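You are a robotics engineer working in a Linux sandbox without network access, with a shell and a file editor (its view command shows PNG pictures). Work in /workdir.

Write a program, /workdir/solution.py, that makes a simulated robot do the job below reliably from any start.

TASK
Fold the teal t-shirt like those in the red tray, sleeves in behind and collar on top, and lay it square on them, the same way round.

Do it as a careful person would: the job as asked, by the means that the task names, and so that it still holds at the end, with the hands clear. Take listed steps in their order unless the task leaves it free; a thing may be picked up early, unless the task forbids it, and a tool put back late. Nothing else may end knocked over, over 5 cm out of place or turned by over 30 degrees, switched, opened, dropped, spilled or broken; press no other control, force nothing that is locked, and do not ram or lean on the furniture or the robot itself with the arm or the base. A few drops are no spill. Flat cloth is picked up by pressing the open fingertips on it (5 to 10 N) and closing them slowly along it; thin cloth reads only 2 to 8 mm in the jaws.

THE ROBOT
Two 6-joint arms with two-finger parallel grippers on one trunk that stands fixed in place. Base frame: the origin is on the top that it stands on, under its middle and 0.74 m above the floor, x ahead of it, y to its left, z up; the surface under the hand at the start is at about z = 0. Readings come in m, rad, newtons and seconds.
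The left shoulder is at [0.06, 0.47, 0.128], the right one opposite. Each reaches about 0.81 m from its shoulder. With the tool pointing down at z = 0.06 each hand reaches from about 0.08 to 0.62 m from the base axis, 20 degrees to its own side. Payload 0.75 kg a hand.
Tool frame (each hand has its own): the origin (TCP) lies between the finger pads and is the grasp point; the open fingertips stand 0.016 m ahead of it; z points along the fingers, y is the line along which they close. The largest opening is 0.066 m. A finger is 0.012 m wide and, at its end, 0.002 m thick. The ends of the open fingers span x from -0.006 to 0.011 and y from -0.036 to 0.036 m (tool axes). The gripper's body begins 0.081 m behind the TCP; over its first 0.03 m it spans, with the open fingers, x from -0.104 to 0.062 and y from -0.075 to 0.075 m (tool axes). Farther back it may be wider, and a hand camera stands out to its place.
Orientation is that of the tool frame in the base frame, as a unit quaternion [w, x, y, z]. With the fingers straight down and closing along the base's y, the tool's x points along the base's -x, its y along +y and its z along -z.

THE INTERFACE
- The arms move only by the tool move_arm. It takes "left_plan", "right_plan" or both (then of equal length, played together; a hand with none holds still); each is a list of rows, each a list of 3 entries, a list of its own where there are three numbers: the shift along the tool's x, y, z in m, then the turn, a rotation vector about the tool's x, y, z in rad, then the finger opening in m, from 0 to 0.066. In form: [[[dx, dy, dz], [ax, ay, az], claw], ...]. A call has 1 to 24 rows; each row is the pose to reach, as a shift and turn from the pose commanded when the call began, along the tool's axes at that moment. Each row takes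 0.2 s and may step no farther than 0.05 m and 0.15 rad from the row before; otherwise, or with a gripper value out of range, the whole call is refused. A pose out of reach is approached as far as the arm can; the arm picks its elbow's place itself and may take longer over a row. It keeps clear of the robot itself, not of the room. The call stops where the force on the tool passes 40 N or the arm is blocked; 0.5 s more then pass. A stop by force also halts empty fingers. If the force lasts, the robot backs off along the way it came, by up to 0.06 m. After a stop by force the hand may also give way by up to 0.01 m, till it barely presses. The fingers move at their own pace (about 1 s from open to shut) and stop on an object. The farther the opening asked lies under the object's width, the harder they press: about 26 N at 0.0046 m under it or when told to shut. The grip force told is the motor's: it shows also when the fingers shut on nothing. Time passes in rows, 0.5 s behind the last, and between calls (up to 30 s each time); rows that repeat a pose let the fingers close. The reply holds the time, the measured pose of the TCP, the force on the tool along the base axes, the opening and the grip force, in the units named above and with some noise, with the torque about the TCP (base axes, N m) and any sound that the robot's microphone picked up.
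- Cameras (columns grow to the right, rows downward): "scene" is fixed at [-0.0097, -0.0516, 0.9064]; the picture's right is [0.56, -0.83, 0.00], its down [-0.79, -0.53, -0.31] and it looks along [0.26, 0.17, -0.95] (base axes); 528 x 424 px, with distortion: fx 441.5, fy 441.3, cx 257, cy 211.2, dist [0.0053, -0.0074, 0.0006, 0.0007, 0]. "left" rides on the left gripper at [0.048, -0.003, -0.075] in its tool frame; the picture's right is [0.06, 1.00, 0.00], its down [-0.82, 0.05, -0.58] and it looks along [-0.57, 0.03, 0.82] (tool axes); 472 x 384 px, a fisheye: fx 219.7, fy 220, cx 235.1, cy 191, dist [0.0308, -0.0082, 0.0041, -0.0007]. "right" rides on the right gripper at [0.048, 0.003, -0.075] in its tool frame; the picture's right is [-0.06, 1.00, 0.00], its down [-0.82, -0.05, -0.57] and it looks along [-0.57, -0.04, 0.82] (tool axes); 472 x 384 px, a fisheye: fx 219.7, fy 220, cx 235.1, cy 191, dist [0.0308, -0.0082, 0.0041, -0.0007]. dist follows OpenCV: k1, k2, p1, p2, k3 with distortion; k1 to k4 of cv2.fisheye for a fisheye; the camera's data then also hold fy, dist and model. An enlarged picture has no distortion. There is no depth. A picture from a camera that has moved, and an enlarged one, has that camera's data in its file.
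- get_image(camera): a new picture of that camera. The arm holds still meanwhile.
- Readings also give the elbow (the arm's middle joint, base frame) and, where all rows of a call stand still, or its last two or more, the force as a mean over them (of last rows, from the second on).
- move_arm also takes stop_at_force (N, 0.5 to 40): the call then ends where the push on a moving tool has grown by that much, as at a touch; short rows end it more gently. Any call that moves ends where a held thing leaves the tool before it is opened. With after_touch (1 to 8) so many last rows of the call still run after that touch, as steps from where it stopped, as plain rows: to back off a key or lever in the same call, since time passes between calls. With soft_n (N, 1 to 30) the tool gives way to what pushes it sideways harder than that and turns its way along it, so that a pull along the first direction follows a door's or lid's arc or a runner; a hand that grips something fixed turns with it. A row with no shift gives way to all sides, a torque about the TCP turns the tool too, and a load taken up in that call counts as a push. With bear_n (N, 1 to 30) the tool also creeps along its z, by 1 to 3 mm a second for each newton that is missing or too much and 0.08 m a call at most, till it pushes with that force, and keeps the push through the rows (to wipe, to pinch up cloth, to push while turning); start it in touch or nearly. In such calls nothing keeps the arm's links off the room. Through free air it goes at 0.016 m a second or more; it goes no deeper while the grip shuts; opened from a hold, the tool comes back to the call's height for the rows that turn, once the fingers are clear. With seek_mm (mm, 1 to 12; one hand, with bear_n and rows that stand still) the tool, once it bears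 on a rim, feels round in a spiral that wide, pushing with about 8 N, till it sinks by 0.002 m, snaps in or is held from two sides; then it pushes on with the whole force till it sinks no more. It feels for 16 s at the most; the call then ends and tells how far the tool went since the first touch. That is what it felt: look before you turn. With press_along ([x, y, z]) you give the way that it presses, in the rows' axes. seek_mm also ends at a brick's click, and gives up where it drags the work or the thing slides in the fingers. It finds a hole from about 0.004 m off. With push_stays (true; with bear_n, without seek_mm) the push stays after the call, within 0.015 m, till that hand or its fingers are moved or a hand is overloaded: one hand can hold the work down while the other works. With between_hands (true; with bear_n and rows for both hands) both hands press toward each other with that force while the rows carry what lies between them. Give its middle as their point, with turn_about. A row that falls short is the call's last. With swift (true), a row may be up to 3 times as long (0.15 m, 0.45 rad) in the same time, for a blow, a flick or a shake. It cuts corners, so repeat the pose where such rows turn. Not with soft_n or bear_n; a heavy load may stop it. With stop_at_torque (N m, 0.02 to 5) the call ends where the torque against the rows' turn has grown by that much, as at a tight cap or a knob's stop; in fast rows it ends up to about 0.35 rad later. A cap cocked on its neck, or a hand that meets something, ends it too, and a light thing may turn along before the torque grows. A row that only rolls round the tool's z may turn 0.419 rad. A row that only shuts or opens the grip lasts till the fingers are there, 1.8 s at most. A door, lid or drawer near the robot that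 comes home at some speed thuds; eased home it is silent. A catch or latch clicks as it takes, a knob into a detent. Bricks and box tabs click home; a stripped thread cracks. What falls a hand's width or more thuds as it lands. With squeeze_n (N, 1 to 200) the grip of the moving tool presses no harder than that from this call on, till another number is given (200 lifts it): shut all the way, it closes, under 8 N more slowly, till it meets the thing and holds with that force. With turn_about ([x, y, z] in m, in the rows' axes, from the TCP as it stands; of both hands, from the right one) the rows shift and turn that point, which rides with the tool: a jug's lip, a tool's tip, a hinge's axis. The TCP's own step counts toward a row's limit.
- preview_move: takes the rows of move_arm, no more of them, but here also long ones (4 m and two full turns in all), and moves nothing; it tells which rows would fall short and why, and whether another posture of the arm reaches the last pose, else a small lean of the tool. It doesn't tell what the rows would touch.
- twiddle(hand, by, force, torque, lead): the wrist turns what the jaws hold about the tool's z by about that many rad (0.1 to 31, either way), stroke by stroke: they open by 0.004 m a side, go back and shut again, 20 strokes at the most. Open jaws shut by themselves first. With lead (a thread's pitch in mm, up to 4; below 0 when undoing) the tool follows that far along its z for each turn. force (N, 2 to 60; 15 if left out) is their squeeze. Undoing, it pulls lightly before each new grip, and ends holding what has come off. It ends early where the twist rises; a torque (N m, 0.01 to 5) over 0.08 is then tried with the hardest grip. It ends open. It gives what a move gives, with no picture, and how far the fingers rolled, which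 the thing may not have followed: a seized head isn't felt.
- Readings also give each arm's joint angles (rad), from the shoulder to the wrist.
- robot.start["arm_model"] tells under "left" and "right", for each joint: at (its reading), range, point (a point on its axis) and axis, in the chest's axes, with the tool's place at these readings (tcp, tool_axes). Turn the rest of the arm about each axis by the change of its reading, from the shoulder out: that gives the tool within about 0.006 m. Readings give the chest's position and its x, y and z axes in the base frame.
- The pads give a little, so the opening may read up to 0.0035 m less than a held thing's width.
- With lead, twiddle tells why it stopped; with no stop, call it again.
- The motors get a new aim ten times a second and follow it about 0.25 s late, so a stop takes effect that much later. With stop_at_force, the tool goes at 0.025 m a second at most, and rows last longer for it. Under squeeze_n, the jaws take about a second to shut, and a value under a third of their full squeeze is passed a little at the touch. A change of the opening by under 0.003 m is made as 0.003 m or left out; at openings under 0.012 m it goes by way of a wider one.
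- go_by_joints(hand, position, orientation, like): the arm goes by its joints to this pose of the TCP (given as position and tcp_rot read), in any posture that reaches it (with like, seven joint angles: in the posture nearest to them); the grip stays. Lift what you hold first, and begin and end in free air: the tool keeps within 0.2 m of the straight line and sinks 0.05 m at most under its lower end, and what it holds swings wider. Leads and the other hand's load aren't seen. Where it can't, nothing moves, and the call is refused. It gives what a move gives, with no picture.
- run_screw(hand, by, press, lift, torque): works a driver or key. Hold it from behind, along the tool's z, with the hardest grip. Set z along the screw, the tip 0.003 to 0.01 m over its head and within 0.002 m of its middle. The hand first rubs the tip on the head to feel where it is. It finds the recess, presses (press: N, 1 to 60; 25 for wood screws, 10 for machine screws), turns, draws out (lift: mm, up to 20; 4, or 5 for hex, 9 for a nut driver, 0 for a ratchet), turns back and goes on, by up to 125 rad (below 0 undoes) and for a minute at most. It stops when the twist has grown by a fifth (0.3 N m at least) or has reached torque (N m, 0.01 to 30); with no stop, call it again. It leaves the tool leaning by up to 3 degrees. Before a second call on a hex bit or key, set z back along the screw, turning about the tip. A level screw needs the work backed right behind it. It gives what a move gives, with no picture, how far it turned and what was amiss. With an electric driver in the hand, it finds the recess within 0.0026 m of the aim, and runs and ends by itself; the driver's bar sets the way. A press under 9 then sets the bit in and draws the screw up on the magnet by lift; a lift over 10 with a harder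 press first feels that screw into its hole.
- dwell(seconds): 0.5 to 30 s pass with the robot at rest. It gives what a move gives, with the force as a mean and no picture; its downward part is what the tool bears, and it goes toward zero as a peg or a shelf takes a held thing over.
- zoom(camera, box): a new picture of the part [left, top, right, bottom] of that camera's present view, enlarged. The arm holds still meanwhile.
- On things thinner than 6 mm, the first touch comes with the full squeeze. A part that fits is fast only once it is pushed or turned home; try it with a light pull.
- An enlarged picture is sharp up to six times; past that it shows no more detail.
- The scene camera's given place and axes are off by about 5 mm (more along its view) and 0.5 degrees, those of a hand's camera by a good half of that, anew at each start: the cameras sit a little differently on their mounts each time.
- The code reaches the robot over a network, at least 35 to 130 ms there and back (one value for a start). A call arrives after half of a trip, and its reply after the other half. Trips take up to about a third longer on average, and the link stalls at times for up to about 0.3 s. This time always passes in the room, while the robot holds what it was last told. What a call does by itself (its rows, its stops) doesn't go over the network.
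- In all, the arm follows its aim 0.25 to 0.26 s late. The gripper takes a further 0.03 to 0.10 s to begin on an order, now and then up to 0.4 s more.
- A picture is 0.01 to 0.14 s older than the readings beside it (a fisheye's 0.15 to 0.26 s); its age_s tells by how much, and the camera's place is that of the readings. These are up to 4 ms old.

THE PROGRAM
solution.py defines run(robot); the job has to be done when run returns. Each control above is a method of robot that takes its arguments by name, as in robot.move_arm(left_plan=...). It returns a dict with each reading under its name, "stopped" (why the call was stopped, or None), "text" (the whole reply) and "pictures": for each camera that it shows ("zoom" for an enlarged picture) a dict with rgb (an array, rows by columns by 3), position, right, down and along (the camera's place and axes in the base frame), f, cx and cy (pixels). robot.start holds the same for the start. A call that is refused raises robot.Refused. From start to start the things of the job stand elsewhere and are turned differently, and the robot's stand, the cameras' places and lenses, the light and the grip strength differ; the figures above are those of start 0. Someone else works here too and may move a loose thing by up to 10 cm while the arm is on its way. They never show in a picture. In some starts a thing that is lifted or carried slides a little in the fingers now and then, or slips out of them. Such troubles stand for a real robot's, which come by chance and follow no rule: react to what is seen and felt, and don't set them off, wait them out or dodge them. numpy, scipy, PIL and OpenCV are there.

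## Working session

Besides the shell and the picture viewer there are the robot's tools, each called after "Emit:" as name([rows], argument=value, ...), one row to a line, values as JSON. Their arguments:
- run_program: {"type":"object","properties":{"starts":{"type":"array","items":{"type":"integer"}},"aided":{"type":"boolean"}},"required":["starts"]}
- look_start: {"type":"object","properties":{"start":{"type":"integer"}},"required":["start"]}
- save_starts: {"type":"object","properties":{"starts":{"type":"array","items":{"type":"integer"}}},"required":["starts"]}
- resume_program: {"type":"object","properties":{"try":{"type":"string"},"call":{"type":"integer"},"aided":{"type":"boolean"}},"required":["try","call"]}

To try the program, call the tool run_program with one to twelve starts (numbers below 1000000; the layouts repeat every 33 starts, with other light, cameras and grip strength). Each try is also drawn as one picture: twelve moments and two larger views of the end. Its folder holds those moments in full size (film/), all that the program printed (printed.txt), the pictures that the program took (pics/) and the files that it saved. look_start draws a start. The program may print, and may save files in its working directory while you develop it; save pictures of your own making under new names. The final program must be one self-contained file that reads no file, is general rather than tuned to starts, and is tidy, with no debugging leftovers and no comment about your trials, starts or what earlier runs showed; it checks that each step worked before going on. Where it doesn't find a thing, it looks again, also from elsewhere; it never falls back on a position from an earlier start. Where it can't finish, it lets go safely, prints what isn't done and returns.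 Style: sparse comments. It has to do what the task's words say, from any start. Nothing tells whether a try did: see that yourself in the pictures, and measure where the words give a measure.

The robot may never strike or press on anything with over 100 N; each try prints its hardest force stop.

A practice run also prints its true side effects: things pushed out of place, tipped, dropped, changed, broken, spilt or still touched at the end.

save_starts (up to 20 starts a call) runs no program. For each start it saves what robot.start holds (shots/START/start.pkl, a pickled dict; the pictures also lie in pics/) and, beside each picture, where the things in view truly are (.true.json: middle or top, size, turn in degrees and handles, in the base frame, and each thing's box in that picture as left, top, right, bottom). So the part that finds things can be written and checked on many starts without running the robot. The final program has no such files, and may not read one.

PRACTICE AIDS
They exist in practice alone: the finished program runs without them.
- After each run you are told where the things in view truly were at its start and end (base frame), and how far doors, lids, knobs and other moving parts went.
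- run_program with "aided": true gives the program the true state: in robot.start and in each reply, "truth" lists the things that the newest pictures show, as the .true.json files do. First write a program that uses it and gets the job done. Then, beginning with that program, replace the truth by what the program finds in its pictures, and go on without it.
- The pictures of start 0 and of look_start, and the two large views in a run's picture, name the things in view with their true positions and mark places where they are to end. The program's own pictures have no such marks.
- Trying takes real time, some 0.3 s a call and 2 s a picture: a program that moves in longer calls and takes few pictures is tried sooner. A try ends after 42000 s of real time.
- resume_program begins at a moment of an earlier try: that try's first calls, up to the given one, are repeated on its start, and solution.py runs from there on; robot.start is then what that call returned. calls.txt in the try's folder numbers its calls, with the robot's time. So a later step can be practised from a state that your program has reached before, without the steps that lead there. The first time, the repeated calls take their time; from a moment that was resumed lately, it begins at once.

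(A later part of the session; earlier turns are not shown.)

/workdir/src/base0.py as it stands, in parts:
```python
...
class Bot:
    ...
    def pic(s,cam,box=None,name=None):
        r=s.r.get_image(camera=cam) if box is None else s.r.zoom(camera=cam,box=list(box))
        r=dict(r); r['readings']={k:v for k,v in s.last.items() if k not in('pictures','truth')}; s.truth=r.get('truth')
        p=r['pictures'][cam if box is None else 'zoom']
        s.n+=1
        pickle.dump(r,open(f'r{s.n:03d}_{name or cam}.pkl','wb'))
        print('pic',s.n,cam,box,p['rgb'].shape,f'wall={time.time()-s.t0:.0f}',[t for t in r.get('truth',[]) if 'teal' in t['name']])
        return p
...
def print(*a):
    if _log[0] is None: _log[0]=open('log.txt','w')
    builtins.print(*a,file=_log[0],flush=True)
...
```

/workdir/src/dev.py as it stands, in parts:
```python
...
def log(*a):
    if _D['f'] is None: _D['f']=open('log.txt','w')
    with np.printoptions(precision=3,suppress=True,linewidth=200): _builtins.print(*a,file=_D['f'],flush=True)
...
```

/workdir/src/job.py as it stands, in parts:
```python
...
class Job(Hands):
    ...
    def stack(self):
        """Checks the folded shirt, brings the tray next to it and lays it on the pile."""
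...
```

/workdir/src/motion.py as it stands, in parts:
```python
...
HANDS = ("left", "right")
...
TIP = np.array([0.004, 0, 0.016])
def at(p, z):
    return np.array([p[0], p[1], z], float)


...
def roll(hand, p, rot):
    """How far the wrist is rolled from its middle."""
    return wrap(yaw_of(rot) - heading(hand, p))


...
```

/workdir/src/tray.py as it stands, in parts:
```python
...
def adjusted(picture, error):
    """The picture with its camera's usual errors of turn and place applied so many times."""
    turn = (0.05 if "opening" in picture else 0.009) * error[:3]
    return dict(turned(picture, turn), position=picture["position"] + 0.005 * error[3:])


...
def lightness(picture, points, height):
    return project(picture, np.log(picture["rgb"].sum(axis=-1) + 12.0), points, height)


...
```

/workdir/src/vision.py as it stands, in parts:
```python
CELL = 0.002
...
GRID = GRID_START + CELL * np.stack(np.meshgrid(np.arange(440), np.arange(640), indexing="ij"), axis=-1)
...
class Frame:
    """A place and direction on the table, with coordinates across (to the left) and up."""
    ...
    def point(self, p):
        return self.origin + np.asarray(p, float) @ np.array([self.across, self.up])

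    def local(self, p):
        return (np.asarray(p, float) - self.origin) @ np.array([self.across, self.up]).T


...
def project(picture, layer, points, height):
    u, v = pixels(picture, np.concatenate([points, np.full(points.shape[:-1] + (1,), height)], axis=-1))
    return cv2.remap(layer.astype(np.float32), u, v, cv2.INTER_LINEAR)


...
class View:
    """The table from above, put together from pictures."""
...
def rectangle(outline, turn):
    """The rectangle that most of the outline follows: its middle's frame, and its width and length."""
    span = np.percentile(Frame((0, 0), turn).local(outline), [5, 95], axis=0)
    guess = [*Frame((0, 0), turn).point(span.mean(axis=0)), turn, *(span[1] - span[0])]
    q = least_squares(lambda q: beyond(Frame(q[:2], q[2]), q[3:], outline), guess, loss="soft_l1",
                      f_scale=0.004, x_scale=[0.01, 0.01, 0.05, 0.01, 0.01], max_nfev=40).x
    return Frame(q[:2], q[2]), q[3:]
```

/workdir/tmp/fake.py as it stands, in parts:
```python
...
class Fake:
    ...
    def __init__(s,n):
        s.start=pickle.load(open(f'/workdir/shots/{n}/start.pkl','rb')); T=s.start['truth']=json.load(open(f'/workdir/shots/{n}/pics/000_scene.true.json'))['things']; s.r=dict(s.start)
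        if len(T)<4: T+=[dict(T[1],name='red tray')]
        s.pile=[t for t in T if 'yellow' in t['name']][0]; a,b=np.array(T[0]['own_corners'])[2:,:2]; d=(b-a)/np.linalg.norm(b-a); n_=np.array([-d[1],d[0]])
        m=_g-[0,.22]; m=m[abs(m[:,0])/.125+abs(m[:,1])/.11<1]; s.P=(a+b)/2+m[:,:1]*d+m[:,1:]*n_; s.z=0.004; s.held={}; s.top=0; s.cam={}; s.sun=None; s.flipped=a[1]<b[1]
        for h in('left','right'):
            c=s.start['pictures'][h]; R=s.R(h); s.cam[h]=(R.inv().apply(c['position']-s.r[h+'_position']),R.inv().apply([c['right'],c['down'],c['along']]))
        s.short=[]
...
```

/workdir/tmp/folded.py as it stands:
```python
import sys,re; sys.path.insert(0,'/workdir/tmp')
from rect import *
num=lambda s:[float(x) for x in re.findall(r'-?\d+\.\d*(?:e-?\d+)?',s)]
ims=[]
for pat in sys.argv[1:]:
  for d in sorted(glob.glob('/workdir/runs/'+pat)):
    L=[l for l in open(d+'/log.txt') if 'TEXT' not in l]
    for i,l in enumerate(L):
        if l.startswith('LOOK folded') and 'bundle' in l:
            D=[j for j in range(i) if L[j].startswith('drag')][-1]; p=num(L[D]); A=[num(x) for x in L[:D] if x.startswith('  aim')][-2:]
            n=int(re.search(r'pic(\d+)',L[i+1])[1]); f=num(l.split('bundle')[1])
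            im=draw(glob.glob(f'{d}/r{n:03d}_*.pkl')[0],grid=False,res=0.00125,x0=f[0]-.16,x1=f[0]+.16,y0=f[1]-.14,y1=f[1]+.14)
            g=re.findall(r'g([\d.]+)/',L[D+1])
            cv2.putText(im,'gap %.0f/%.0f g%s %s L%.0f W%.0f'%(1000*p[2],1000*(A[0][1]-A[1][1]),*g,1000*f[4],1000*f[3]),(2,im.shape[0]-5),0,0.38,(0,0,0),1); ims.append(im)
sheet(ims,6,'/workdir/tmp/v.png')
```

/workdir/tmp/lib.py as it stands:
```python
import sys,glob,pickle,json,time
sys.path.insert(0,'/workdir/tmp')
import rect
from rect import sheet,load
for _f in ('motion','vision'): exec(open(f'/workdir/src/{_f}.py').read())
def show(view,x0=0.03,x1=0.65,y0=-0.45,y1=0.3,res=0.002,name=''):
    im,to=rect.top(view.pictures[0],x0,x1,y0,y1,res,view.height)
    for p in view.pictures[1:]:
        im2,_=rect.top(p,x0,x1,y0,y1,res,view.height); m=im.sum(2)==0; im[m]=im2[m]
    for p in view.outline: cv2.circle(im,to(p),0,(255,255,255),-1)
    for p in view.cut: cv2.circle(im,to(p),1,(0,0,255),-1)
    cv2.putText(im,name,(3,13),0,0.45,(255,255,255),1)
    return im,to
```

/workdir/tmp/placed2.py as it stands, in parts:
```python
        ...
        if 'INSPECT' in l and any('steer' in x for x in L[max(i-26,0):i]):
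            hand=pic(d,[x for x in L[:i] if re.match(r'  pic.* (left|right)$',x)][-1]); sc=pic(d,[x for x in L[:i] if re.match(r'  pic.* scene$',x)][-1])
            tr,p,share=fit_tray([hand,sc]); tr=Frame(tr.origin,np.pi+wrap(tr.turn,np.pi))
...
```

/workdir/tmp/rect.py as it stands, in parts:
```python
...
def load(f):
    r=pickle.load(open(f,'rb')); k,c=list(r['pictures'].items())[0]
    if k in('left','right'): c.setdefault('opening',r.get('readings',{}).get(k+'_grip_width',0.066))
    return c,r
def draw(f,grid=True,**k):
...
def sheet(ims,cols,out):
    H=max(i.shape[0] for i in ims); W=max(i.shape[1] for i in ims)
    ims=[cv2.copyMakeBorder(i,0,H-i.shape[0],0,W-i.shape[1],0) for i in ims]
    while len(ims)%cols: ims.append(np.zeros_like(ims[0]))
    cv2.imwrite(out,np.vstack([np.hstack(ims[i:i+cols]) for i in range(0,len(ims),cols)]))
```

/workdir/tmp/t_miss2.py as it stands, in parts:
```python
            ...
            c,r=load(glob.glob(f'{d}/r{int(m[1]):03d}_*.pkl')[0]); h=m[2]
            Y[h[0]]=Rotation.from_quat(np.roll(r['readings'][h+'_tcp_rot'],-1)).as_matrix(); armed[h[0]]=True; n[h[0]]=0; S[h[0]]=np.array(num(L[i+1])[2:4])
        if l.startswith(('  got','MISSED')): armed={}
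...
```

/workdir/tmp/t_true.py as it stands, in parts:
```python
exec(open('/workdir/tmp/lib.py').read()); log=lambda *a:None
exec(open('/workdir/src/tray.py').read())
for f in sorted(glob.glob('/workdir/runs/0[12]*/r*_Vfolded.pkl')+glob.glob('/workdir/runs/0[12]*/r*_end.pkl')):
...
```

View /workdir/tmp/v.png

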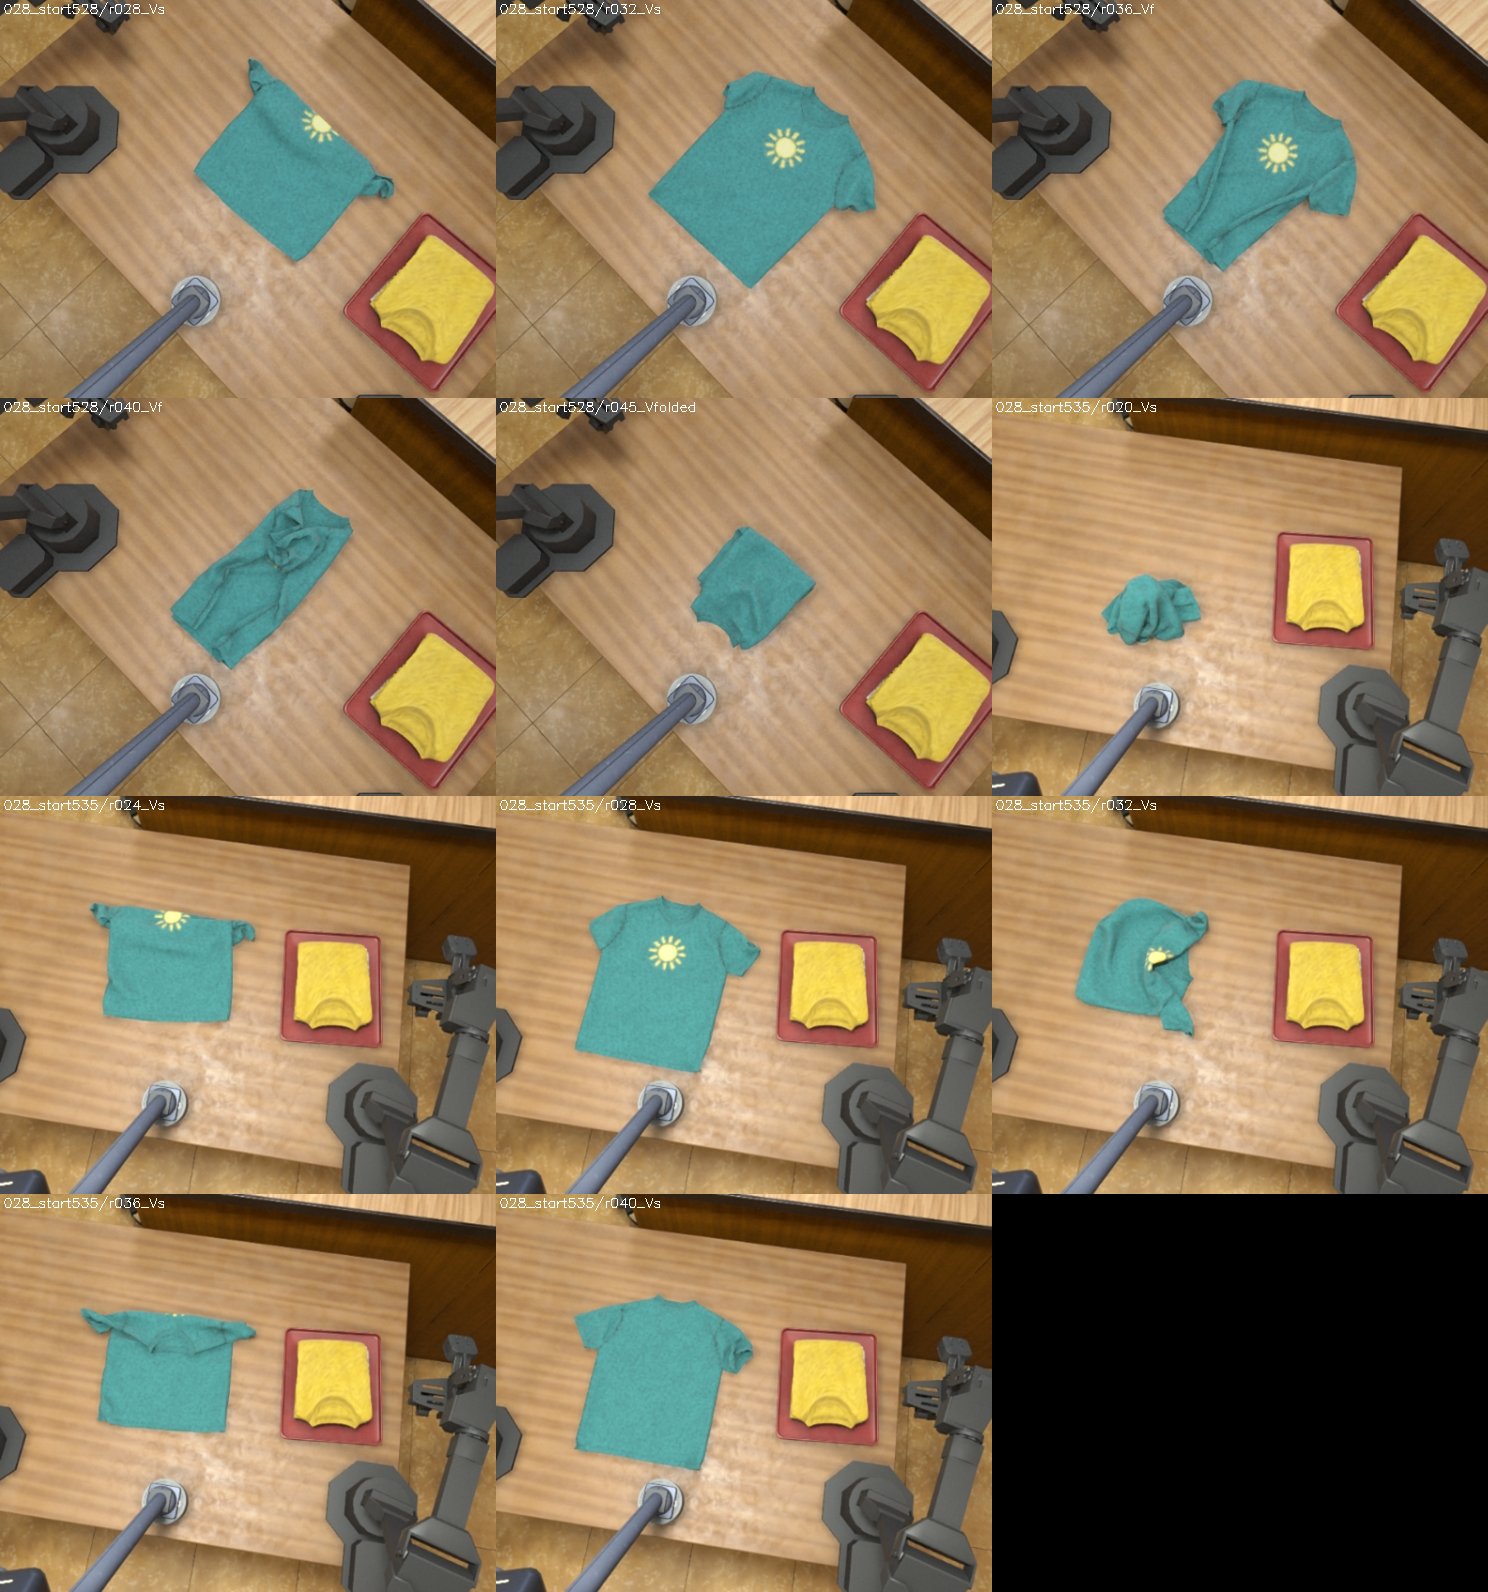

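```bash
cd /workdir && cat > tmp/t_sun2.py <<'E'
exec(open('/workdir/tmp/lib.py').read()); log=lambda *a:None
exec(open('/workdir/src/tray.py').read()); import re
out=[]
for d in sorted(glob.glob('/workdir/runs/02[5678]_*')):
    L=[l.rstrip() for l in open(d+'/log.txt') if 'TEXT' not in l]
    for i,l in enumerate(L):
        if l.startswith('flat') and float(l.split()[1])<.012: k='flat'; n=[x for x in L[:i] if x.startswith('  pic')][-1]; old=float(l.split()[3]); h=.004
        elif l.startswith('LOOK folded'): k='fold'; n=L[i+1]; old=0; h=.012
        else: continue
        c,_=load(glob.glob(f"{d}/r{int(re.search(r'pic([0-9]+)',n)[1]):03d}_*.pkl")[0]); c=dict(c); c.pop('masks',None)
        v=View(c,h); inner=v.depth>.03
        light=lightness(c,GRID,h); med=np.median(light[v.shape&(v.teal>0)])
        red=project(c,np.log(c['rgb'][...,0]+12.),GRID,h); mr=np.median(red[v.shape&(v.teal>0)])
        out.append((k,round(1e4*((v.teal<0)&inner).sum()*CELL**2,1),round(1e4*((light>med+.2)&inner).sum()*CELL**2,1),round(1e4*((red>mr+.45)&inner).sum()*CELL**2,1),round(old*1e4,1),d[-12:].replace('_start',':')))
for k in ('flat','fold'):
    o=sorted(x[1:] for x in out if x[0]==k)
    print(k,len(o),'zero',sum(x[0]==0 and x[1]==0 and x[2]==0 for x in o)); print(' | '.join('%s %s %s %s %s'%x for x in o if x[0] or x[1] or x[2]))
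E
python3 tmp/t_sun2.py; rm -f tmp/v.png; python3 tmp/folded.py '028_*'
```

```text
flat 56 zero 42
30.3 32.2 39.0 8.7 027:514 | 31.4 34.4 41.2 7.2 027:514 | 33.5 40.0 47.3 16.7 026:477 | 35.3 39.4 45.3 22.8 026:475 | 35.6 42.1 45.6 9.9 028:553 | 37.3 43.4 47.7 10.6 028:553 | 38.8 40.4 46.7 23.8 026:462 | 38.9 42.4 47.9 2.7 028:528 | 39.4 41.0 45.4 6.2 028:554 | 39.7 41.2 47.2 8.6 026:469 | 41.8 40.3 47.6 16.2 027:502 | 43.9 44.3 50.7 6.0 028:535 | 45.0 43.9 48.8 27.7 027:510 | 47.5 42.2 47.6 28.4 027:495
fold 42 zero 1
24.8 23.8 26.6 0.0 028:553 | 26.4 24.1 30.4 0.0 026:482 | 26.5 29.5 37.1 0.0 026:477 | 28.0 28.1 34.0 0.0 028:546 | 29.5 31.4 36.4 0.0 028:546 | 30.6 28.8 34.0 0.0 026:472 | 30.7 31.2 35.9 0.0 028:555 | 32.0 37.5 44.0 0.0 026:465 | 32.6 35.2 40.5 0.0 026:475 | 32.7 27.2 34.1 0.0 027:502 | 32.8 37.8 43.3 0.0 027:514 | 33.4 31.2 37.5 0.0 026:469 | 33.8 31.7 38.4 0.0 026:469 | 34.3 26.7 32.9 0.0 026:490 | 34.3 29.9 35.8 0.0 028:554 | 34.3 33.8 38.3 0.0 027:504 | 34.3 39.9 46.1 0.0 028:551 | 34.3 41.2 45.3 0.0 027:507 | 34.5 34.5 38.3 0.0 028:554 | 34.8 35.0 40.8 0.0 028:539 | 34.9 37.0 41.2 0.0 028:553 | 35.1 31.5 36.9 0.0 027:497 | 35.6 35.4 41.1 0.0 028:550 | 35.6 38.4 44.0 0.0 028:542 | 35.7 34.4 41.1 0.0 026:478 | 35.8 35.0 41.9 0.0 026:462 | 35.9 35.1 41.0 0.0 026:467 | 36.5 35.2 40.4 0.0 028:554 | 36.5 36.0 41.5 0.0 026:470 | 36.6 31.4 37.3 0.0 028:549 | 36.6 34.6 39.1 0.0 027:512 | 36.8 38.3 44.8 0.0 027:526 | 36.9 36.3 41.3 0.0 027:519 | 37.0 34.5 39.1 0.0 027:501 | 37.2 34.6 39.8 0.0 028:557 | 37.2 39.6 44.1 0.0 027:499 | 37.4 32.7 38.0 0.0 026:463 | 38.2 39.9 45.0 0.0 028:535 | 38.4 31.4 36.4 0.0 027:495 | 38.6 34.4 39.0 0.0 026:463 | 41.2 37.0 42.8 0.0 027:510
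```

View /workdir/tmp/v.png

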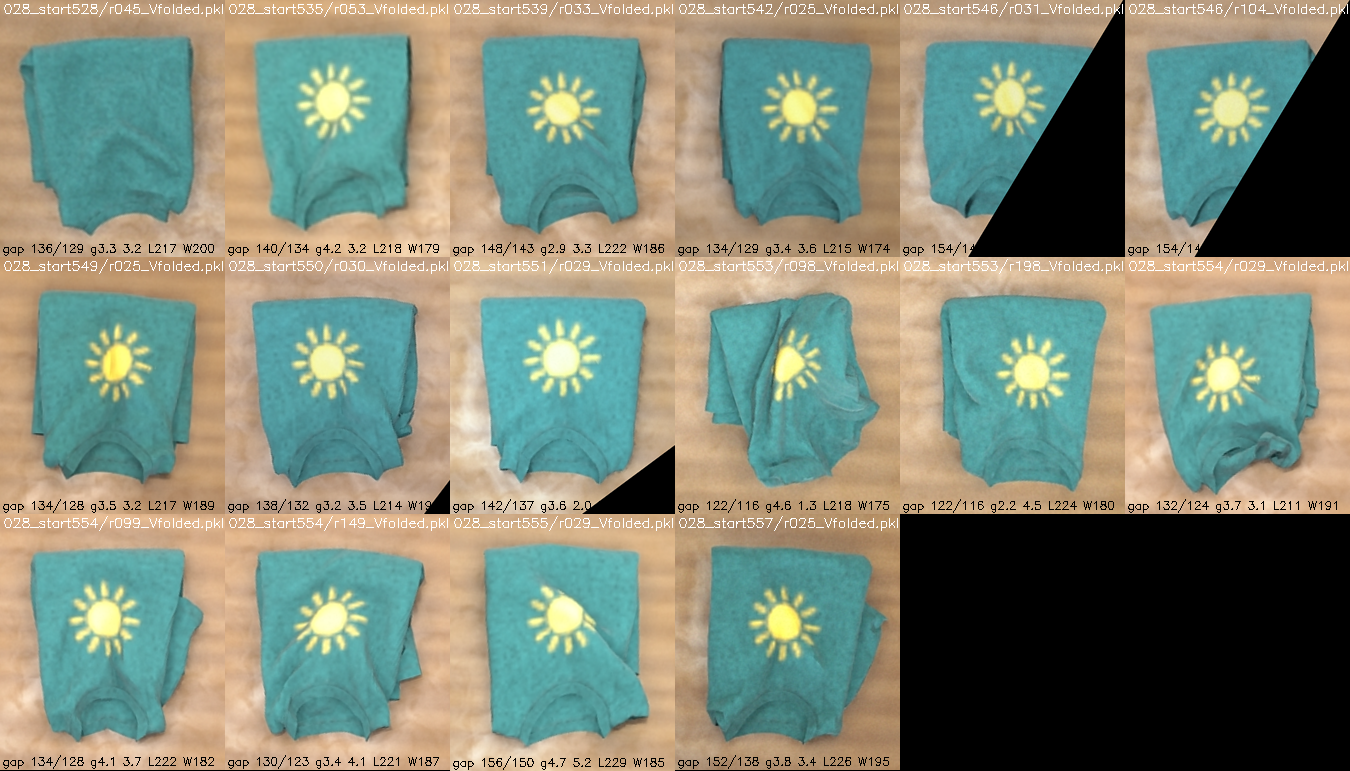

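```bash
cd /workdir && cat > tmp/strips.py <<'E'
import sys,re; sys.path.insert(0,'/workdir/tmp')
from rect import *
num=lambda s:[float(x) for x in re.findall(r'-?\d+\.\d*(?:e-?\d+)?',s)]
ims=[]
for pat in sys.argv[1:]:
  for d in sorted(glob.glob('/workdir/runs/'+pat)):
    L=[l for l in open(d+'/log.txt') if 'TEXT' not in l]
    for i,l in enumerate(L):
        if l.startswith('LOOK folded') and 'bundle' in l:
            f=num(l.split('bundle')[1])
            F=[j for j in range(i) if L[j].startswith('LOOK f ')][-2:]
            for j in F+[i]:
                n=int(re.search(r'pic(\d+)',L[j+1])[1])
                ims.append(draw(glob.glob(f'{d}/r{n:03d}_*.pkl')[0],grid=False,res=0.0014,x0=.06,x1=.56,y0=f[1]-(.25 if j==F[0] else .14),y1=f[1]+(.25 if j==F[0] else .14)))
            a=np.hstack(ims[-3:]); del ims[-3:]; ims.append(a)
sheet(ims,2,'/workdir/tmp/v.png')
E
rm -f tmp/v.png; python3 tmp/strips.py 028_start554 028_start557 028_start553 028_start550 028_start555; for s in 554 557 553 550 555; do echo == $s; grep -E "^  pull|^drag|  edges" runs/028_start$s/log.txt | cut -c1-110 | awk '/pull/&&$4>0.2||/drag/{print p2; print p1; print} /edges/{p2=p1;p1=$0}' | uniq | grep -E "pull|drag"; done
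```

```text
== 554
  pull 1 [0.211 0.255] [-0.035  0.265] [-0.03   0.264] True
  pull -1 [0.183 0.255] [0.007 0.265] [0.002 0.263] True
drag tops [0.411 0.396] gap 0.13199999999999995 panel [0.001 0.117] 0.06146095588276612
  pull 1 [0.177 0.282] [-0.001  0.292] [0.004 0.289] True
  pull -1 [0.154 0.296] [-0.022  0.306] [-0.028  0.303] True
drag tops [0.423 0.416] gap 0.1340188692123055 panel [0.003 0.113] 0.00256409694478954
  pull 1 [0.182 0.297] [-0.006  0.307] [-0.001  0.306] True
  pull -1 [0.204 0.256] [0.028 0.266] [0.024 0.263] True
drag tops [0.434 0.41 ] gap 0.12999999999999995 panel [0.004 0.111] 0.03588202835315757
== 557
  pull 1 [0.188 0.281] [-0.012  0.291] [-0.007  0.287] True
  pull -1 [0.215 0.255] [0.039 0.265] [0.032 0.26 ] True
drag tops [0.418 0.402] gap 0.15232614130135638 panel [-0.001  0.104] -0.04612111601451119
== 553
  pull 1 [0.193 0.277] [-0.017  0.287] [-0.01   0.284] True
  pull -1 [0.196 0.255] [0.02  0.265] [0.015 0.263] True
  pull 1 [0.159 0.298] [0.017 0.308] [0.02  0.307] True
  pull -1 [0.187 0.262] [0.011 0.272] [0.006 0.266] True
drag tops [0.404 0.398] gap 0.12200000000000001 panel [0.013 0.116] 0.02819765243822303
  pull 1 [0.196 0.28 ] [-0.02  0.29] [-0.016  0.288] True
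  pull -1 [0.198 0.255] [0.022 0.265] [0.016 0.261] True
drag tops [0.421 0.417] gap 0.12200000000000003 panel [-0.009  0.129] -0.0640149778343444
== 550
  pull 1 [0.18  0.277] [-0.004  0.287] [0.002 0.284] True
  pull -1 [0.161 0.272] [-0.015  0.282] [-0.02   0.278] True
drag tops [0.421 0.408] gap 0.13799999999999998 panel [-0.002  0.105] 0.005128160174234342
== 555
  pull 1 [0.183 0.286] [-0.007  0.296] [-0.003  0.295] True
  pull -1 [0.182 0.276] [0.006 0.286] [-0.002  0.282] True
drag tops [0.427 0.42 ] gap 0.156 panel [-0.025  0.133] 0.07167189625603765
```

View /workdir/tmp/v.png

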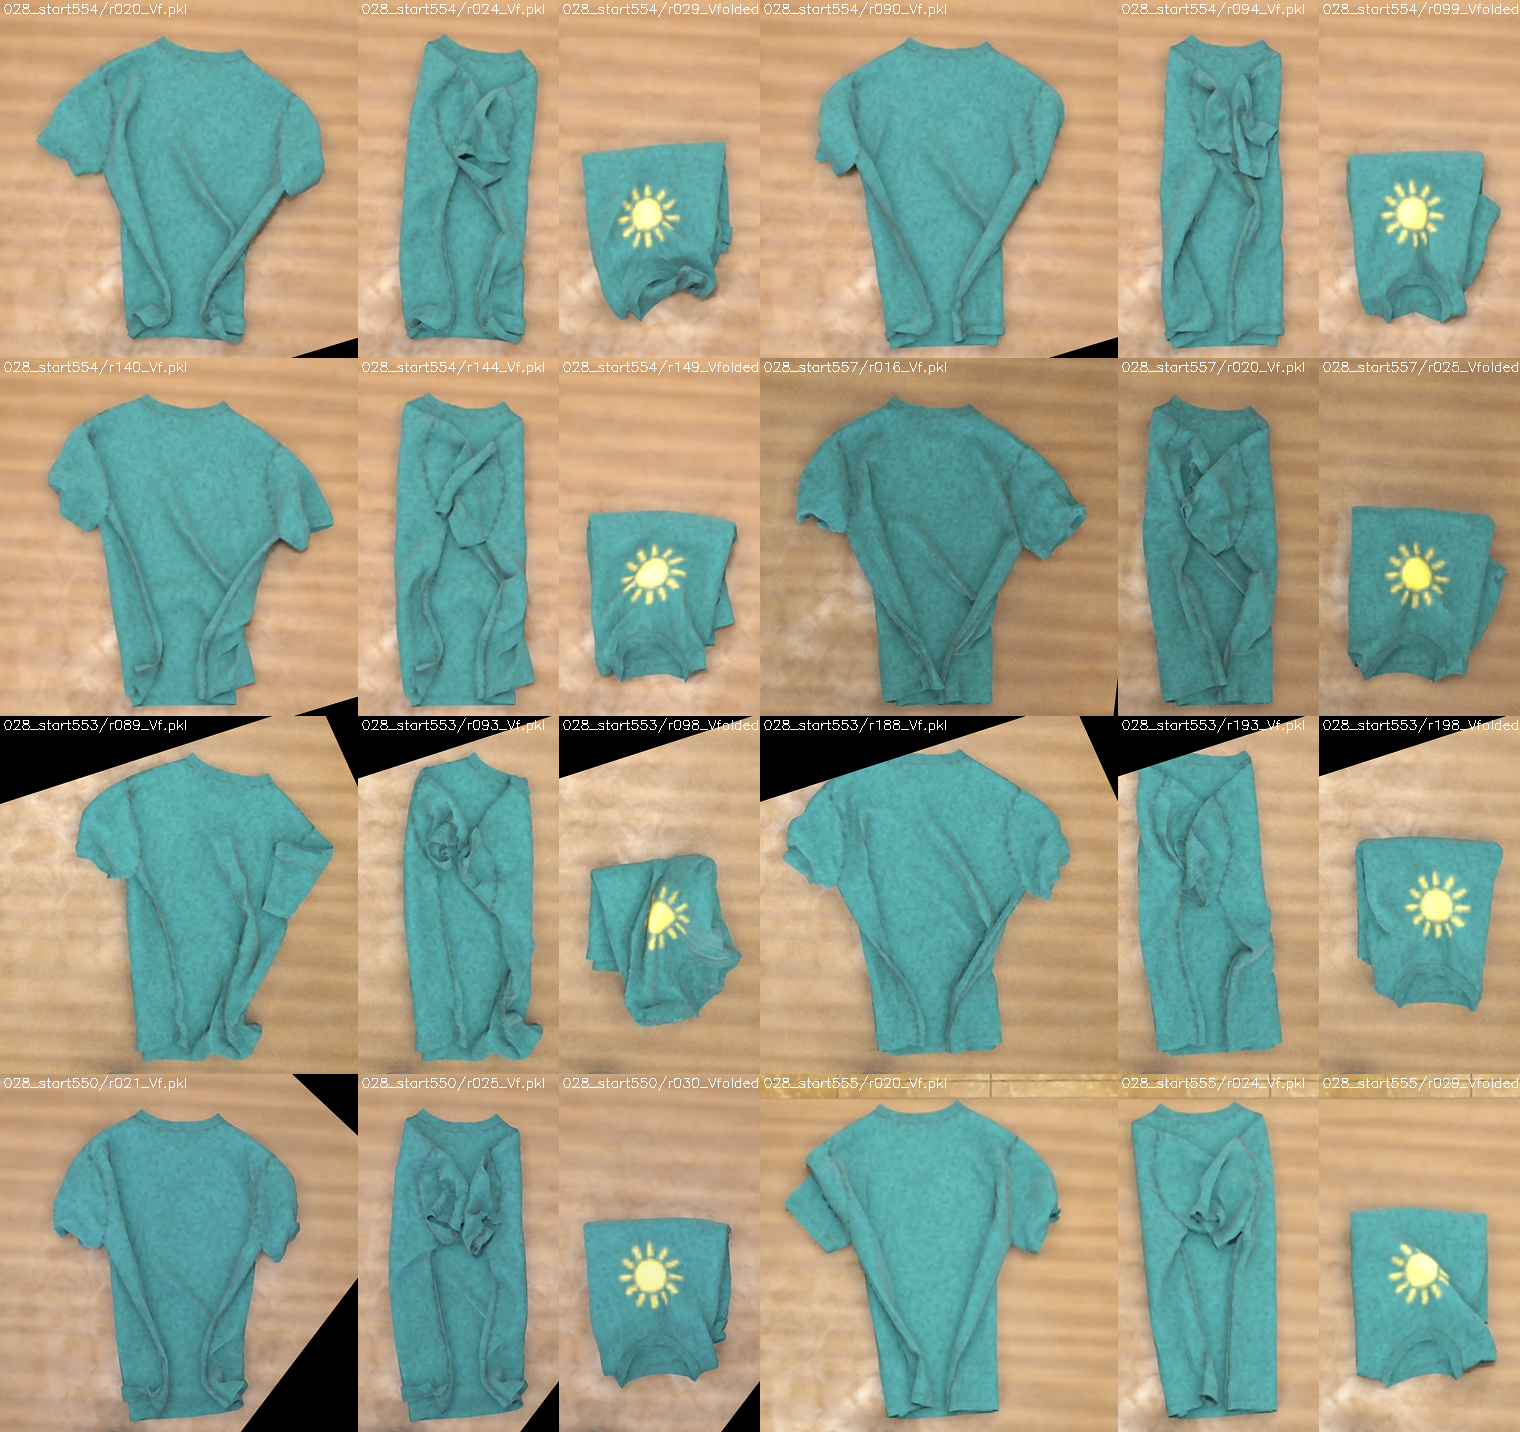

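```bash
cd /workdir && cat > tmp/t_reg.py <<'E'
import glob,re,numpy as np
num=lambda s:[float(x) for x in re.findall(r'-?\d+\.\d*(?:e-?\d+)?',s)]
for d in sorted(glob.glob('/workdir/runs/02[78]_*')):
    L=[l.rstrip() for l in open(d+'/log.txt') if 'TEXT' not in l]
    for i,l in enumerate(L):
        if l.startswith('  slant'):
            s=num(l); st=[num(x) for x in L[i:] if x.startswith('  steer')][:2]; ins=num([x for x in L[i:] if 'INSPECT' in x][0]); b=num([x for x in L[:i] if x.startswith('LOOK folded')][-1].split('bundle')[1])
            A=[num(x) for x in L[:i] if x.startswith('  aim')][-2:]; G=num([x for x in L[:i] if x.startswith('  got')][-1])
            print(d[-3:],'bundle %5.1f y %4.0f'%(b[2],1000*b[1]),'slant %5.1f'%s[0],'pile %4.0f %4.0f %5.1f'%(1000*s[1],1000*s[2],(s[3]+90)%180-90),'shift',*['%3.0f,%3.0f'%(1000*a[2],1000*a[3]) for a in A],'| steer',*['%3.0f %3.0f %5.1f (%.2f)'%(1000*x[1],1000*x[2],x[3],x[4]) for x in st],'| end %3.0f %3.0f %5.1f'%(1000*ins[0],1000*ins[1],ins[2]))
E
python3 tmp/t_reg.py
```

```text
495 bundle  -0.8 y   84 slant  -1.2 pile  354 -195   1.9 shift   4,-10   8, -2 | steer  -8  -8  -9.4 (0.32)  -4  -3  -6.7 (0.39) | end   9 -10  -2.4
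497 bundle  -3.7 y  -85 slant  -2.2 pile  342  173   3.6 shift   6, -4   4,  4 | steer  -1  -0  -3.3 (0.52)   2   6  -3.1 (0.41) | end   1  -8  -1.6
499 bundle   0.2 y  -90 slant  -1.0 pile  351  177   1.6 shift   6,  4   4,  2 | steer  -3   0   2.7 (0.45)  -3   5  -2.0 (0.41) | end  -1  -8  -0.2
501 bundle  -4.2 y  -88 slant  -0.7 pile  356  185  -0.6 shift  -4,  0  -6, -2 | steer  -1   1   1.3 (0.55)   1   4  -0.7 (0.48) | end   1  -4  -2.6
502 bundle   1.9 y   81 slant  -0.9 pile  362 -199  -0.4 shift  -2, -2  -4,  2 | steer  -2  -2  -2.1 (0.53)  -1  -2  -3.1 (0.50) | end   4  -5  -2.3
504 bundle   1.9 y  -66 slant   5.9 pile  354  206   0.8 shift  -8,  4   2, 12 | steer  -1  -0   6.8 (0.33)  -0   7   1.3 (0.32) | end  -5   2   1.9
507 bundle   3.1 y -106 slant  -0.5 pile  354  180   1.0 shift  -2,  0  -6,  6 | steer  -0  -2   6.7 (0.43)   0   2   4.1 (0.51) | end  -0  -8   2.4
510 bundle  -1.5 y   57 slant  -3.6 pile  345 -237  -2.0 shift  -4, -8 -10,  8 | steer  -2 -10 -10.0 (0.43)   1  -1  -3.3 (0.47) | end   5  -6   0.4
512 bundle  -2.9 y  -98 slant  -1.4 pile  347  185   6.3 shift   0, -6  -2, -8 | steer   0  -1   1.5 (0.47)   1   2   0.0 (0.59) | end   7  -7   2.1
514 bundle  -7.7 y -129 slant  -6.9 pile  382  150  -0.3 shift  -4,-34 -14,  0 | steer  16  -5  -1.1 (0.68)   0  -1  -4.5 (0.62) | end  -2  -4  -6.9
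519 bundle   1.1 y  -83 slant   0.9 pile  345  198   2.3 shift   2, -6   2,-10 | steer  17 -11   8.2 (0.57)   1  -8  10.4 (0.42) | end  -2 -10   2.8
526 bundle   1.0 y -127 slant  -2.4 pile  360  163   0.7 shift  -2, -4 -10,  0 | steer   3   1   1.3 (0.51)   0   3  -1.4 (0.54) | end   3  -9  -2.0
528 bundle   3.5 y   88 slant  -0.9 pile  355 -186   1.6 shift   0, -4   2, -4 | steer   0  -3  -1.6 (0.48)  -1  -1   0.9 (0.53) | end   3 -11  -0.2
535 bundle   3.4 y  101 slant  -3.8 pile  367 -175  -1.6 shift   0,  2 -12, -6 | steer   5  -6   3.0 (0.53)  -2  -2   1.1 (0.60) | end   0  -3   0.7
539 bundle   0.4 y -103 slant   1.8 pile  347  177   3.0 shift  12,-14  16,  2 | steer  10 -15  10.3 (0.28)  -1  -3   2.8 (0.30) | end   0  -9   1.0
542 bundle  -2.4 y  -94 slant  -3.3 pile  362  168   2.1 shift  -4,-14  -6,-12 | steer  12 -15   2.1 (0.29)   3  -0   7.5 (0.45) | end  -1  -2   3.4
546 bundle   4.6 y  -98 slant  -5.5 pile  354  174   2.6 shift   4,  0  -8,  8 | steer  -1 -10   4.5 (0.43)   1  -4   1.4 (0.50) | end  -0 -11  -1.2
549 bundle  -4.0 y  -77 slant  -2.0 pile  353  214   3.3 shift   8, -2   4,-10 | steer  -0  -8  -1.0 (0.50)   1  -3  -2.5 (0.48) | end  -3  -3   1.7
550 bundle   2.2 y  -90 slant   1.0 pile  350  205   7.2 shift -12,  0  -8,  2 | steer  -3  -8   0.2 (0.43)  -0  -6  -1.3 (0.46) | end  -1  -8  -2.0
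551 bundle  -0.6 y  -95 slant  -0.8 pile  358  197   1.2 shift -12,-10 -16,  0 | steer   4   2   4.0 (0.51)   4   6   4.2 (0.50) | end   2   9   1.1
553 bundle  -4.3 y  -87 slant  -4.0 pile  368  179   1.5 shift -12,-12 -20, -6 | steer   8  71  -6.2 (0.20)  -0 -12  11.7 (0.28) | end  12 -12   3.3
554 bundle   1.2 y  -83 slant  -3.5 pile  346  195   6.3 shift  -4, 16  -2, 22 | steer -22  -7  -1.2 (0.36)  -9   0 -11.1 (0.48) | end   5  -5  -8.8
555 bundle   2.3 y -105 slant   1.5 pile  354  166   4.4 shift  -4, 22   2, 20 | steer -20  -5  -4.9 (0.52)  -9   5  -9.3 (0.57) | end  -1  -3  -4.8
557 bundle  -2.1 y  -97 slant  -6.3 pile  349  193   4.9 shift   6,  2  -2,  8 | steer  -4 -13  -1.3 (0.50)  -3  -1  -3.4 (0.54) | end  -5  -4  -6.4
```

```bash
cd /workdir && for r in 028_start554 028_start555 028_start542 027_start514 027_start519 028_start553 028_start539; do echo "== $r"; grep "^  aim" runs/$r/log.txt | tail -12 | python3 -c "
import sys,re
for l in sys.stdin:
    a=[float(x) for x in re.findall(r'-?\d+\.\d*',l)]; print('(%.2f,%.2f)%3.0f,%3.0f'%(a[0],a[1],1000*a[2],1000*a[3]),end=' ')
print()"; grep "^  tray" runs/$r/log.txt | tail -3 | cut -c1-160; done; grep -v TEXT runs/028_start555/log.txt | grep -A22 "LOOK bundle" | cut -c1-200
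```

```text
== 028_start554
(0.46,0.11) -6, 12 (0.21,-0.21) -2,  4 (0.20,0.04)  6, 14 (0.20,-0.24) -2,  6 (0.14,0.05)  6, 16 (0.14,-0.24) -6, 10 (0.37,0.08)  0, 14 (0.33,-0.29) -2,  8 (0.49,-0.04)-10, 16 (0.47,-0.16) -2,  6 (0.33,-0.01) -4, 16 (0.33,-0.15) -2, 22 
  tray [0.346 0.193] 3.8 [-1.295 -0.326 -0.311 -0.71  -0.39  -0.606  0.208  0.059 -0.206  0.71   0.391 -1.888] [397, 504] 0.81
  tray [0.345 0.195] 3.9 [-1.055 -0.187 -0.089 -0.549 -0.557 -0.458  0.255  0.182 -0.102  0.549  0.558 -1.682] [234, 407] 0.47
  tray [0.311 0.296] 28.7 [-1.241 -0.753 -0.129 -0.889 -0.61  -1.309 -0.078  0.34  -0.452  0.889  0.61  -1.274] [294, 248] 0.6
== 028_start555
(0.31,0.07)  0, 22 (0.35,-0.13) -2, 16 (0.21,0.06)  4, 14 (0.20,-0.23) -4, 22 (0.14,0.05)  0, 14 (0.15,-0.25) -8, 24 (0.35,0.08)  4, 14 (0.37,-0.26) -4, 24 (0.49,-0.01) -2, 24 (0.49,-0.16)  2, 26 (0.36,-0.03) -4, 22 (0.36,-0.17)  2, 20 
  tray [0.352 0.172] 2.6 [-1.048  0.317 -1.232 -0.941 -0.238 -0.097  1.045  0.624  0.026  0.941  0.239 -0.392] [418, 504] 0.85
  tray [0.35  0.169] 2.8 [-1.219  0.506 -1.248  0.028 -0.225 -0.294  0.473  0.247  0.351 -0.027  0.225 -0.125] [161, 286] 0.22
  tray [0.278 0.235] 2.3 [-1.182  0.677 -0.775 -0.2   -0.216 -0.042  0.419  0.337  0.138  0.2    0.217 -0.517] [128, 287] 0.22
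== 028_start542
(0.25,0.11) -6,-14 (0.37,-0.04)  0,-10 (0.21,0.04) -6,-14 (0.21,-0.25)  4,-12 (0.14,0.07)  0,-14 (0.14,-0.22)-10, -4 (0.37,0.09) -2,-14 (0.35,-0.24)  0,-12 (0.49,-0.00)  0,-16 (0.48,-0.13) -4,-14 (0.35,-0.03) -4,-14 (0.35,-0.17) -6,-12 
  tray [0.359 0.16 ] 180.3 [ 0.851 -0.209 -0.421 -0.137  0.36   0.522 -0.528  0.364 -0.004  0.137 -0.36  -0.867] [426, 318] 0.87
  tray [0.387 0.339] 163.8 [ 0.917  0.104 -0.395 -0.177  0.287 -0.083 -0.479 -0.254 -0.065  0.177 -0.287  0.009] [413, 99] 0.85
  tray [0.39 0.34] 171.6 [ 0.858  0.03  -0.406 -0.16   0.33  -0.051 -0.537 -0.243 -0.065  0.16  -0.33   0.001] [431, 99] 0.87
== 027_start514
(0.45,0.08)  0,-16 (0.46,-0.23) -6, -6 (0.46,0.06)-10,-18 (0.46,-0.23) -6, -6 (0.14,0.07)-10,-20 (0.11,-0.23)-18,  4 (0.36,0.09) -8,-14 (0.34,-0.25)-18,  6 (0.47,-0.06) -4,-22 (0.44,-0.18)-12, -8 (0.33,-0.08) -4,-34 (0.31,-0.21)-14,  0 
  tray [0.382 0.267] 3.8 [ 0.81   0.549 -2.178 -0.146  0.108 -0.592 -0.523  0.535  0.228  0.146 -0.107 -0.63 ] [170, 262] 0.34
  tray [0.385 0.265] 3.5 [ 0.743  0.494 -2.302 -0.19   0.063 -0.681 -0.886  0.38   0.24   0.19  -0.063 -0.408] [173, 273] 0.34
  tray [0.378 0.267] 4.3 [ 0.576  0.808 -2.217  0.265  0.278 -0.936 -0.858  0.631  0.445 -0.265 -0.278 -0.322] [303, 266] 0.61
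== 027_start519
(0.19,0.06)  0,-10 (0.20,-0.23) -2, -8 (0.09,0.06) -4, -8 (0.09,-0.22) -4, -8 (0.14,0.08) -2,-10 (0.14,-0.22)-10, -2 (0.34,0.11)  2, -8 (0.34,-0.24)  4, -8 (0.48,0.01)  8, -4 (0.47,-0.13) 14,-12 (0.36,-0.01)  2, -6 (0.36,-0.15)  2,-10 
  tray [0.36  0.199] 0.7 [ 0.078  0.383 -0.769  0.335  0.779 -0.81   0.449 -1.46  -0.085 -0.335 -0.779  1.351] [441, 494] 0.91
  tray [0.358 0.198] 0.9 [-0.177  0.311 -0.832  0.281  0.368 -0.277 -0.077 -1.158  0.102 -0.281 -0.368  1.564] [270, 313] 0.55
  tray [0.363 0.231] 155.9 [-0.028  0.013 -0.866 -0.164  0.288 -0.617  0.099 -1.693 -0.065  0.164 -0.288  1.578] [157, 305] 0.32
== 028_start553
(0.21,-0.03)-16, -6 (0.52,-0.14)-16, -8 (0.25,0.04)-18,-10 (0.25,-0.25)-12,-10 (0.15,0.07)-16, -8 (0.16,-0.23) -2, -6 (0.36,0.12)-16,-12 (0.36,-0.25)-16,-10 (0.50,-0.00) -6,-18 (0.50,-0.12)-22,-10 (0.38,-0.03)-12,-12 (0.38,-0.16)-20, -6 
  tray [0.367 0.169] 0.0 [ 0.885 -0.949  0.144  0.239  0.057  0.228 -0.837  0.192  0.065 -0.239 -0.057 -1.622] [239, 315] 0.48
  tray [0.429 0.223] 167.7 [ 0.913 -0.544  0.261  0.121  0.283 -0.272 -1.542  0.068  0.031 -0.121 -0.283 -1.447] [266, 226] 0.54
  tray [0.432 0.227] 171.7 [ 0.966 -0.526  0.375  0.076  0.313 -0.253 -1.544  0.006 -0.006 -0.076 -0.313 -1.424] [272, 228] 0.55
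== 028_start539
(0.20,0.04)  6,-16 (0.19,-0.25) 10, -6 (0.10,0.07)  6,-16 (0.08,-0.23) 10, -4 (0.13,0.07)  6,-16 (0.14,-0.23)  6, -6 (0.35,0.09)  8,-16 (0.36,-0.25) 14, -6 (0.48,-0.01) 12,-14 (0.47,-0.15) 18,  2 (0.35,-0.04) 12,-14 (0.35,-0.17) 16,  2 
  tray [0.355 0.167] 1.1 [ 0.695  0.263 -0.22  -0.426 -0.405 -0.233 -0.869 -0.891 -0.133  0.426  0.405 -1.325] [450, 489] 0.92
  tray [0.354 0.171] 1.0 [ 0.804  0.244 -0.178 -0.445 -0.332 -0.089 -0.358 -0.779 -0.185  0.445  0.332 -1.323] [266, 379] 0.54
  tray [0.329 0.245] 169.1 [ 0.421  0.378 -0.151 -0.479  0.364 -0.979 -0.826 -0.739 -0.475  0.479 -0.364 -0.58 ] [325, 306] 0.66
LOOK bundle 0.0429 1
  pic37 call140 Vbundle
  mv140 t=210.6 w=3765 n=13  | l [0.357, -0.024, 0.052] e[0, 6, -10] r2 F[-4, 6, 0] g39.0/0 | r [0.353, -0.173, 0.059] e[-2, -2, -3] r1 F[-1, 0, 1] g40.3/0
  pic38 call141 left
  aim [ 0.357 -0.032] [-0.004  0.022] 0.97 0.94
  pic39 call142 right
  aim [ 0.356 -0.168] [0.002 0.02 ] 0.98 0.82
  mv143 t=212.2 w=3809 n=4  | l [0.347, -0.01, 0.018] e[-2, -5, 7] r1 F[0, 0, 15] g39.5/1 | r [0.359, -0.152, 0.028] e[4, 2, 17] r2 F[-5, -8, 26] g40.8/2
  mv144 t=213.0 w=3836 n=1  | r [0.359, -0.152, 0.028] e[4, 2, 8] r2 F[-2, -1, 15] g40.0/0
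  mv145 t=216.3 w=3981 n=1  | l [0.346, -0.011, 0.019] e[-3, -6, 7] r1 F[-1, -1, 12] g6.5/15 | r [0.356, -0.151, 0.027] e[0, 3, 7] r1 F[-1, -1, 16] g6.2/16
  got [-0.006 -0.004] [-0.002  0.   ]
  slant 1.5 pile [0.354 0.166] 184.4
  mv146 t=220.2 w=4109 n=15  | l [0.176, 0.277, 0.153] e[0, -1, -3] r1 F[2, -3, 1] g6.2/14 | r [0.19, 0.127, 0.144] e[-1, -3, -12] r1 F[-2, -9, -2] g5.7/13
  mv147 t=222.5 w=4184 n=9  | l [0.384, 0.266, 0.105] e[-6, 2, -6] r2 F[-4, 2, 0] g6.2/14 | r [0.399, 0.111, 0.102] e[-4, -2, -7] r1 F[-1, 0, 2] g5.7/13
  pic40 call148 scene
  steer -0.086 [-0.02  -0.005] -4.9 share 0.52
  mv149 t=223.9 w=4230 n=3  | l [0.428, 0.249, 0.095] e[-5, 1, -6] r1 F[-4, 2, -1] g6.2/14 | r [0.441, 0.094, 0.088] e[-4, -2, -12] r2 F[-4, -5, 0] g5.7/14
  pic41 call150 scene
  steer -0.103 [-0.009  0.005] -9.3 share 0.57
  mv151 t=225.2 w=4270 n=2  | l [0.446, 0.241, 0.086] e[-5, 2, -7] r1 F[-5, 3, 0] g6.2/14 | r [0.458, 0.088, 0.084] e[-4, 0, -8] r1 F[0, 1, 1] g5.7/14
  mv152 t=226.8 w=4309 n=1  | l [0.446, 0.241, 0.086] e[-4, 2, -7] r1 F[-2, 2, 1] g30.4/0 | r [0.461, 0.085, 0.082] e[-1, -2, -9] r1 F[-1, -1, 2] g29.6/0
  mv153 t=228.0 w=4339 n=3  | l [0.446, 0.24, 0.149] e[-3, -1, -19] r2 F[0, 0, -4] g30.4/0 | r [0.459, 0.084, 0.137] e[-2, 0, -28] r3 F[9, 10, 1] g29.6/0
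  mv154 t=232.2 w=4358 n=18  | l [0.252, 0.478, 0.2] e[3, -2, 0] r1 F[3, -1, 2] g30.4/0 | r [0.251, -0.518, 0.196] e[1, 2, -4] r1 F[4, -1, 1] g29.6/0
```

```bash
cd /workdir && cat > tmp/t_st3.py <<'E'
exec(open('/workdir/tmp/lib.py').read()); log=lambda *a:None
exec(open('/workdir/src/tray.py').read()); import re
num=lambda s:[float(x) for x in re.findall(r'-?\d+\.\d*(?:e-?\d+)?',s)]
ims=[]
for run in sys.argv[1:]:
    d='/workdir/runs/'+run; L=[l.rstrip() for l in open(d+'/log.txt') if 'TEXT' not in l]
    i=[i for i,l in enumerate(L) if l.startswith('  slant')][0]; s=num(L[i]); pile=Frame(s[1:3],np.radians(s[3]))
    shift=np.mean([num(x)[2:4] for x in L[:i] if x.startswith('  aim')][-2:],0)
    ns=[int(re.search(r'pic(\d+)',l)[1]) for l in [[x for x in L[:i] if 'Vbundle' in x][-1]]+[x for x in L[i:] if re.match(r'  pic.* scene$',x)][:3]]
    for k,n in enumerate(ns):
        c,r=load(glob.glob(f'{d}/r{n:03d}_*.pkl')[0]); c=dict(c); c.pop('masks',None)
        st=np.arange(-.17,.17,.001); P=np.stack(np.meshgrid(st,st),-1); h=.058 if k else .012
        im=np.dstack([project(c,c['rgb'][...,j],pile.point(P),h) for j in (2,1,0)]).astype(np.uint8).copy()
        to=lambda p:tuple(np.round((np.asarray(p)+.17)/.001).astype(int).tolist())
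        w=(.0945,.1145) if k else (.1225,.145); cv2.rectangle(im,to(-np.array(w)),to(w),(255,255,255),1)
        for hand in HANDS:
            R=r['readings']; p=np.array(R[hand+'_position'])+Rotation.from_quat(np.roll(R[hand+'_tcp_rot'],-1)).apply(TIP)-at(shift,0)
            q=c['position']+(p-c['position'])*(h-c['position'][2])/(p[2]-c['position'][2]); cv2.circle(im,to(pile.local(q[:2])),4,(0,0,255),1)
        cv2.putText(im,run[-3:]+' %d'%k+' %.0f'%(1000*shift[1]),(3,13),0,.45,(255,255,255),1); ims.append(im)
sheet(ims,4,'/workdir/tmp/v.png')
E
rm -f tmp/v.png; python3 tmp/t_st3.py 028_start554 028_start555 027_start519 028_start542
```

```text
(no output)
```

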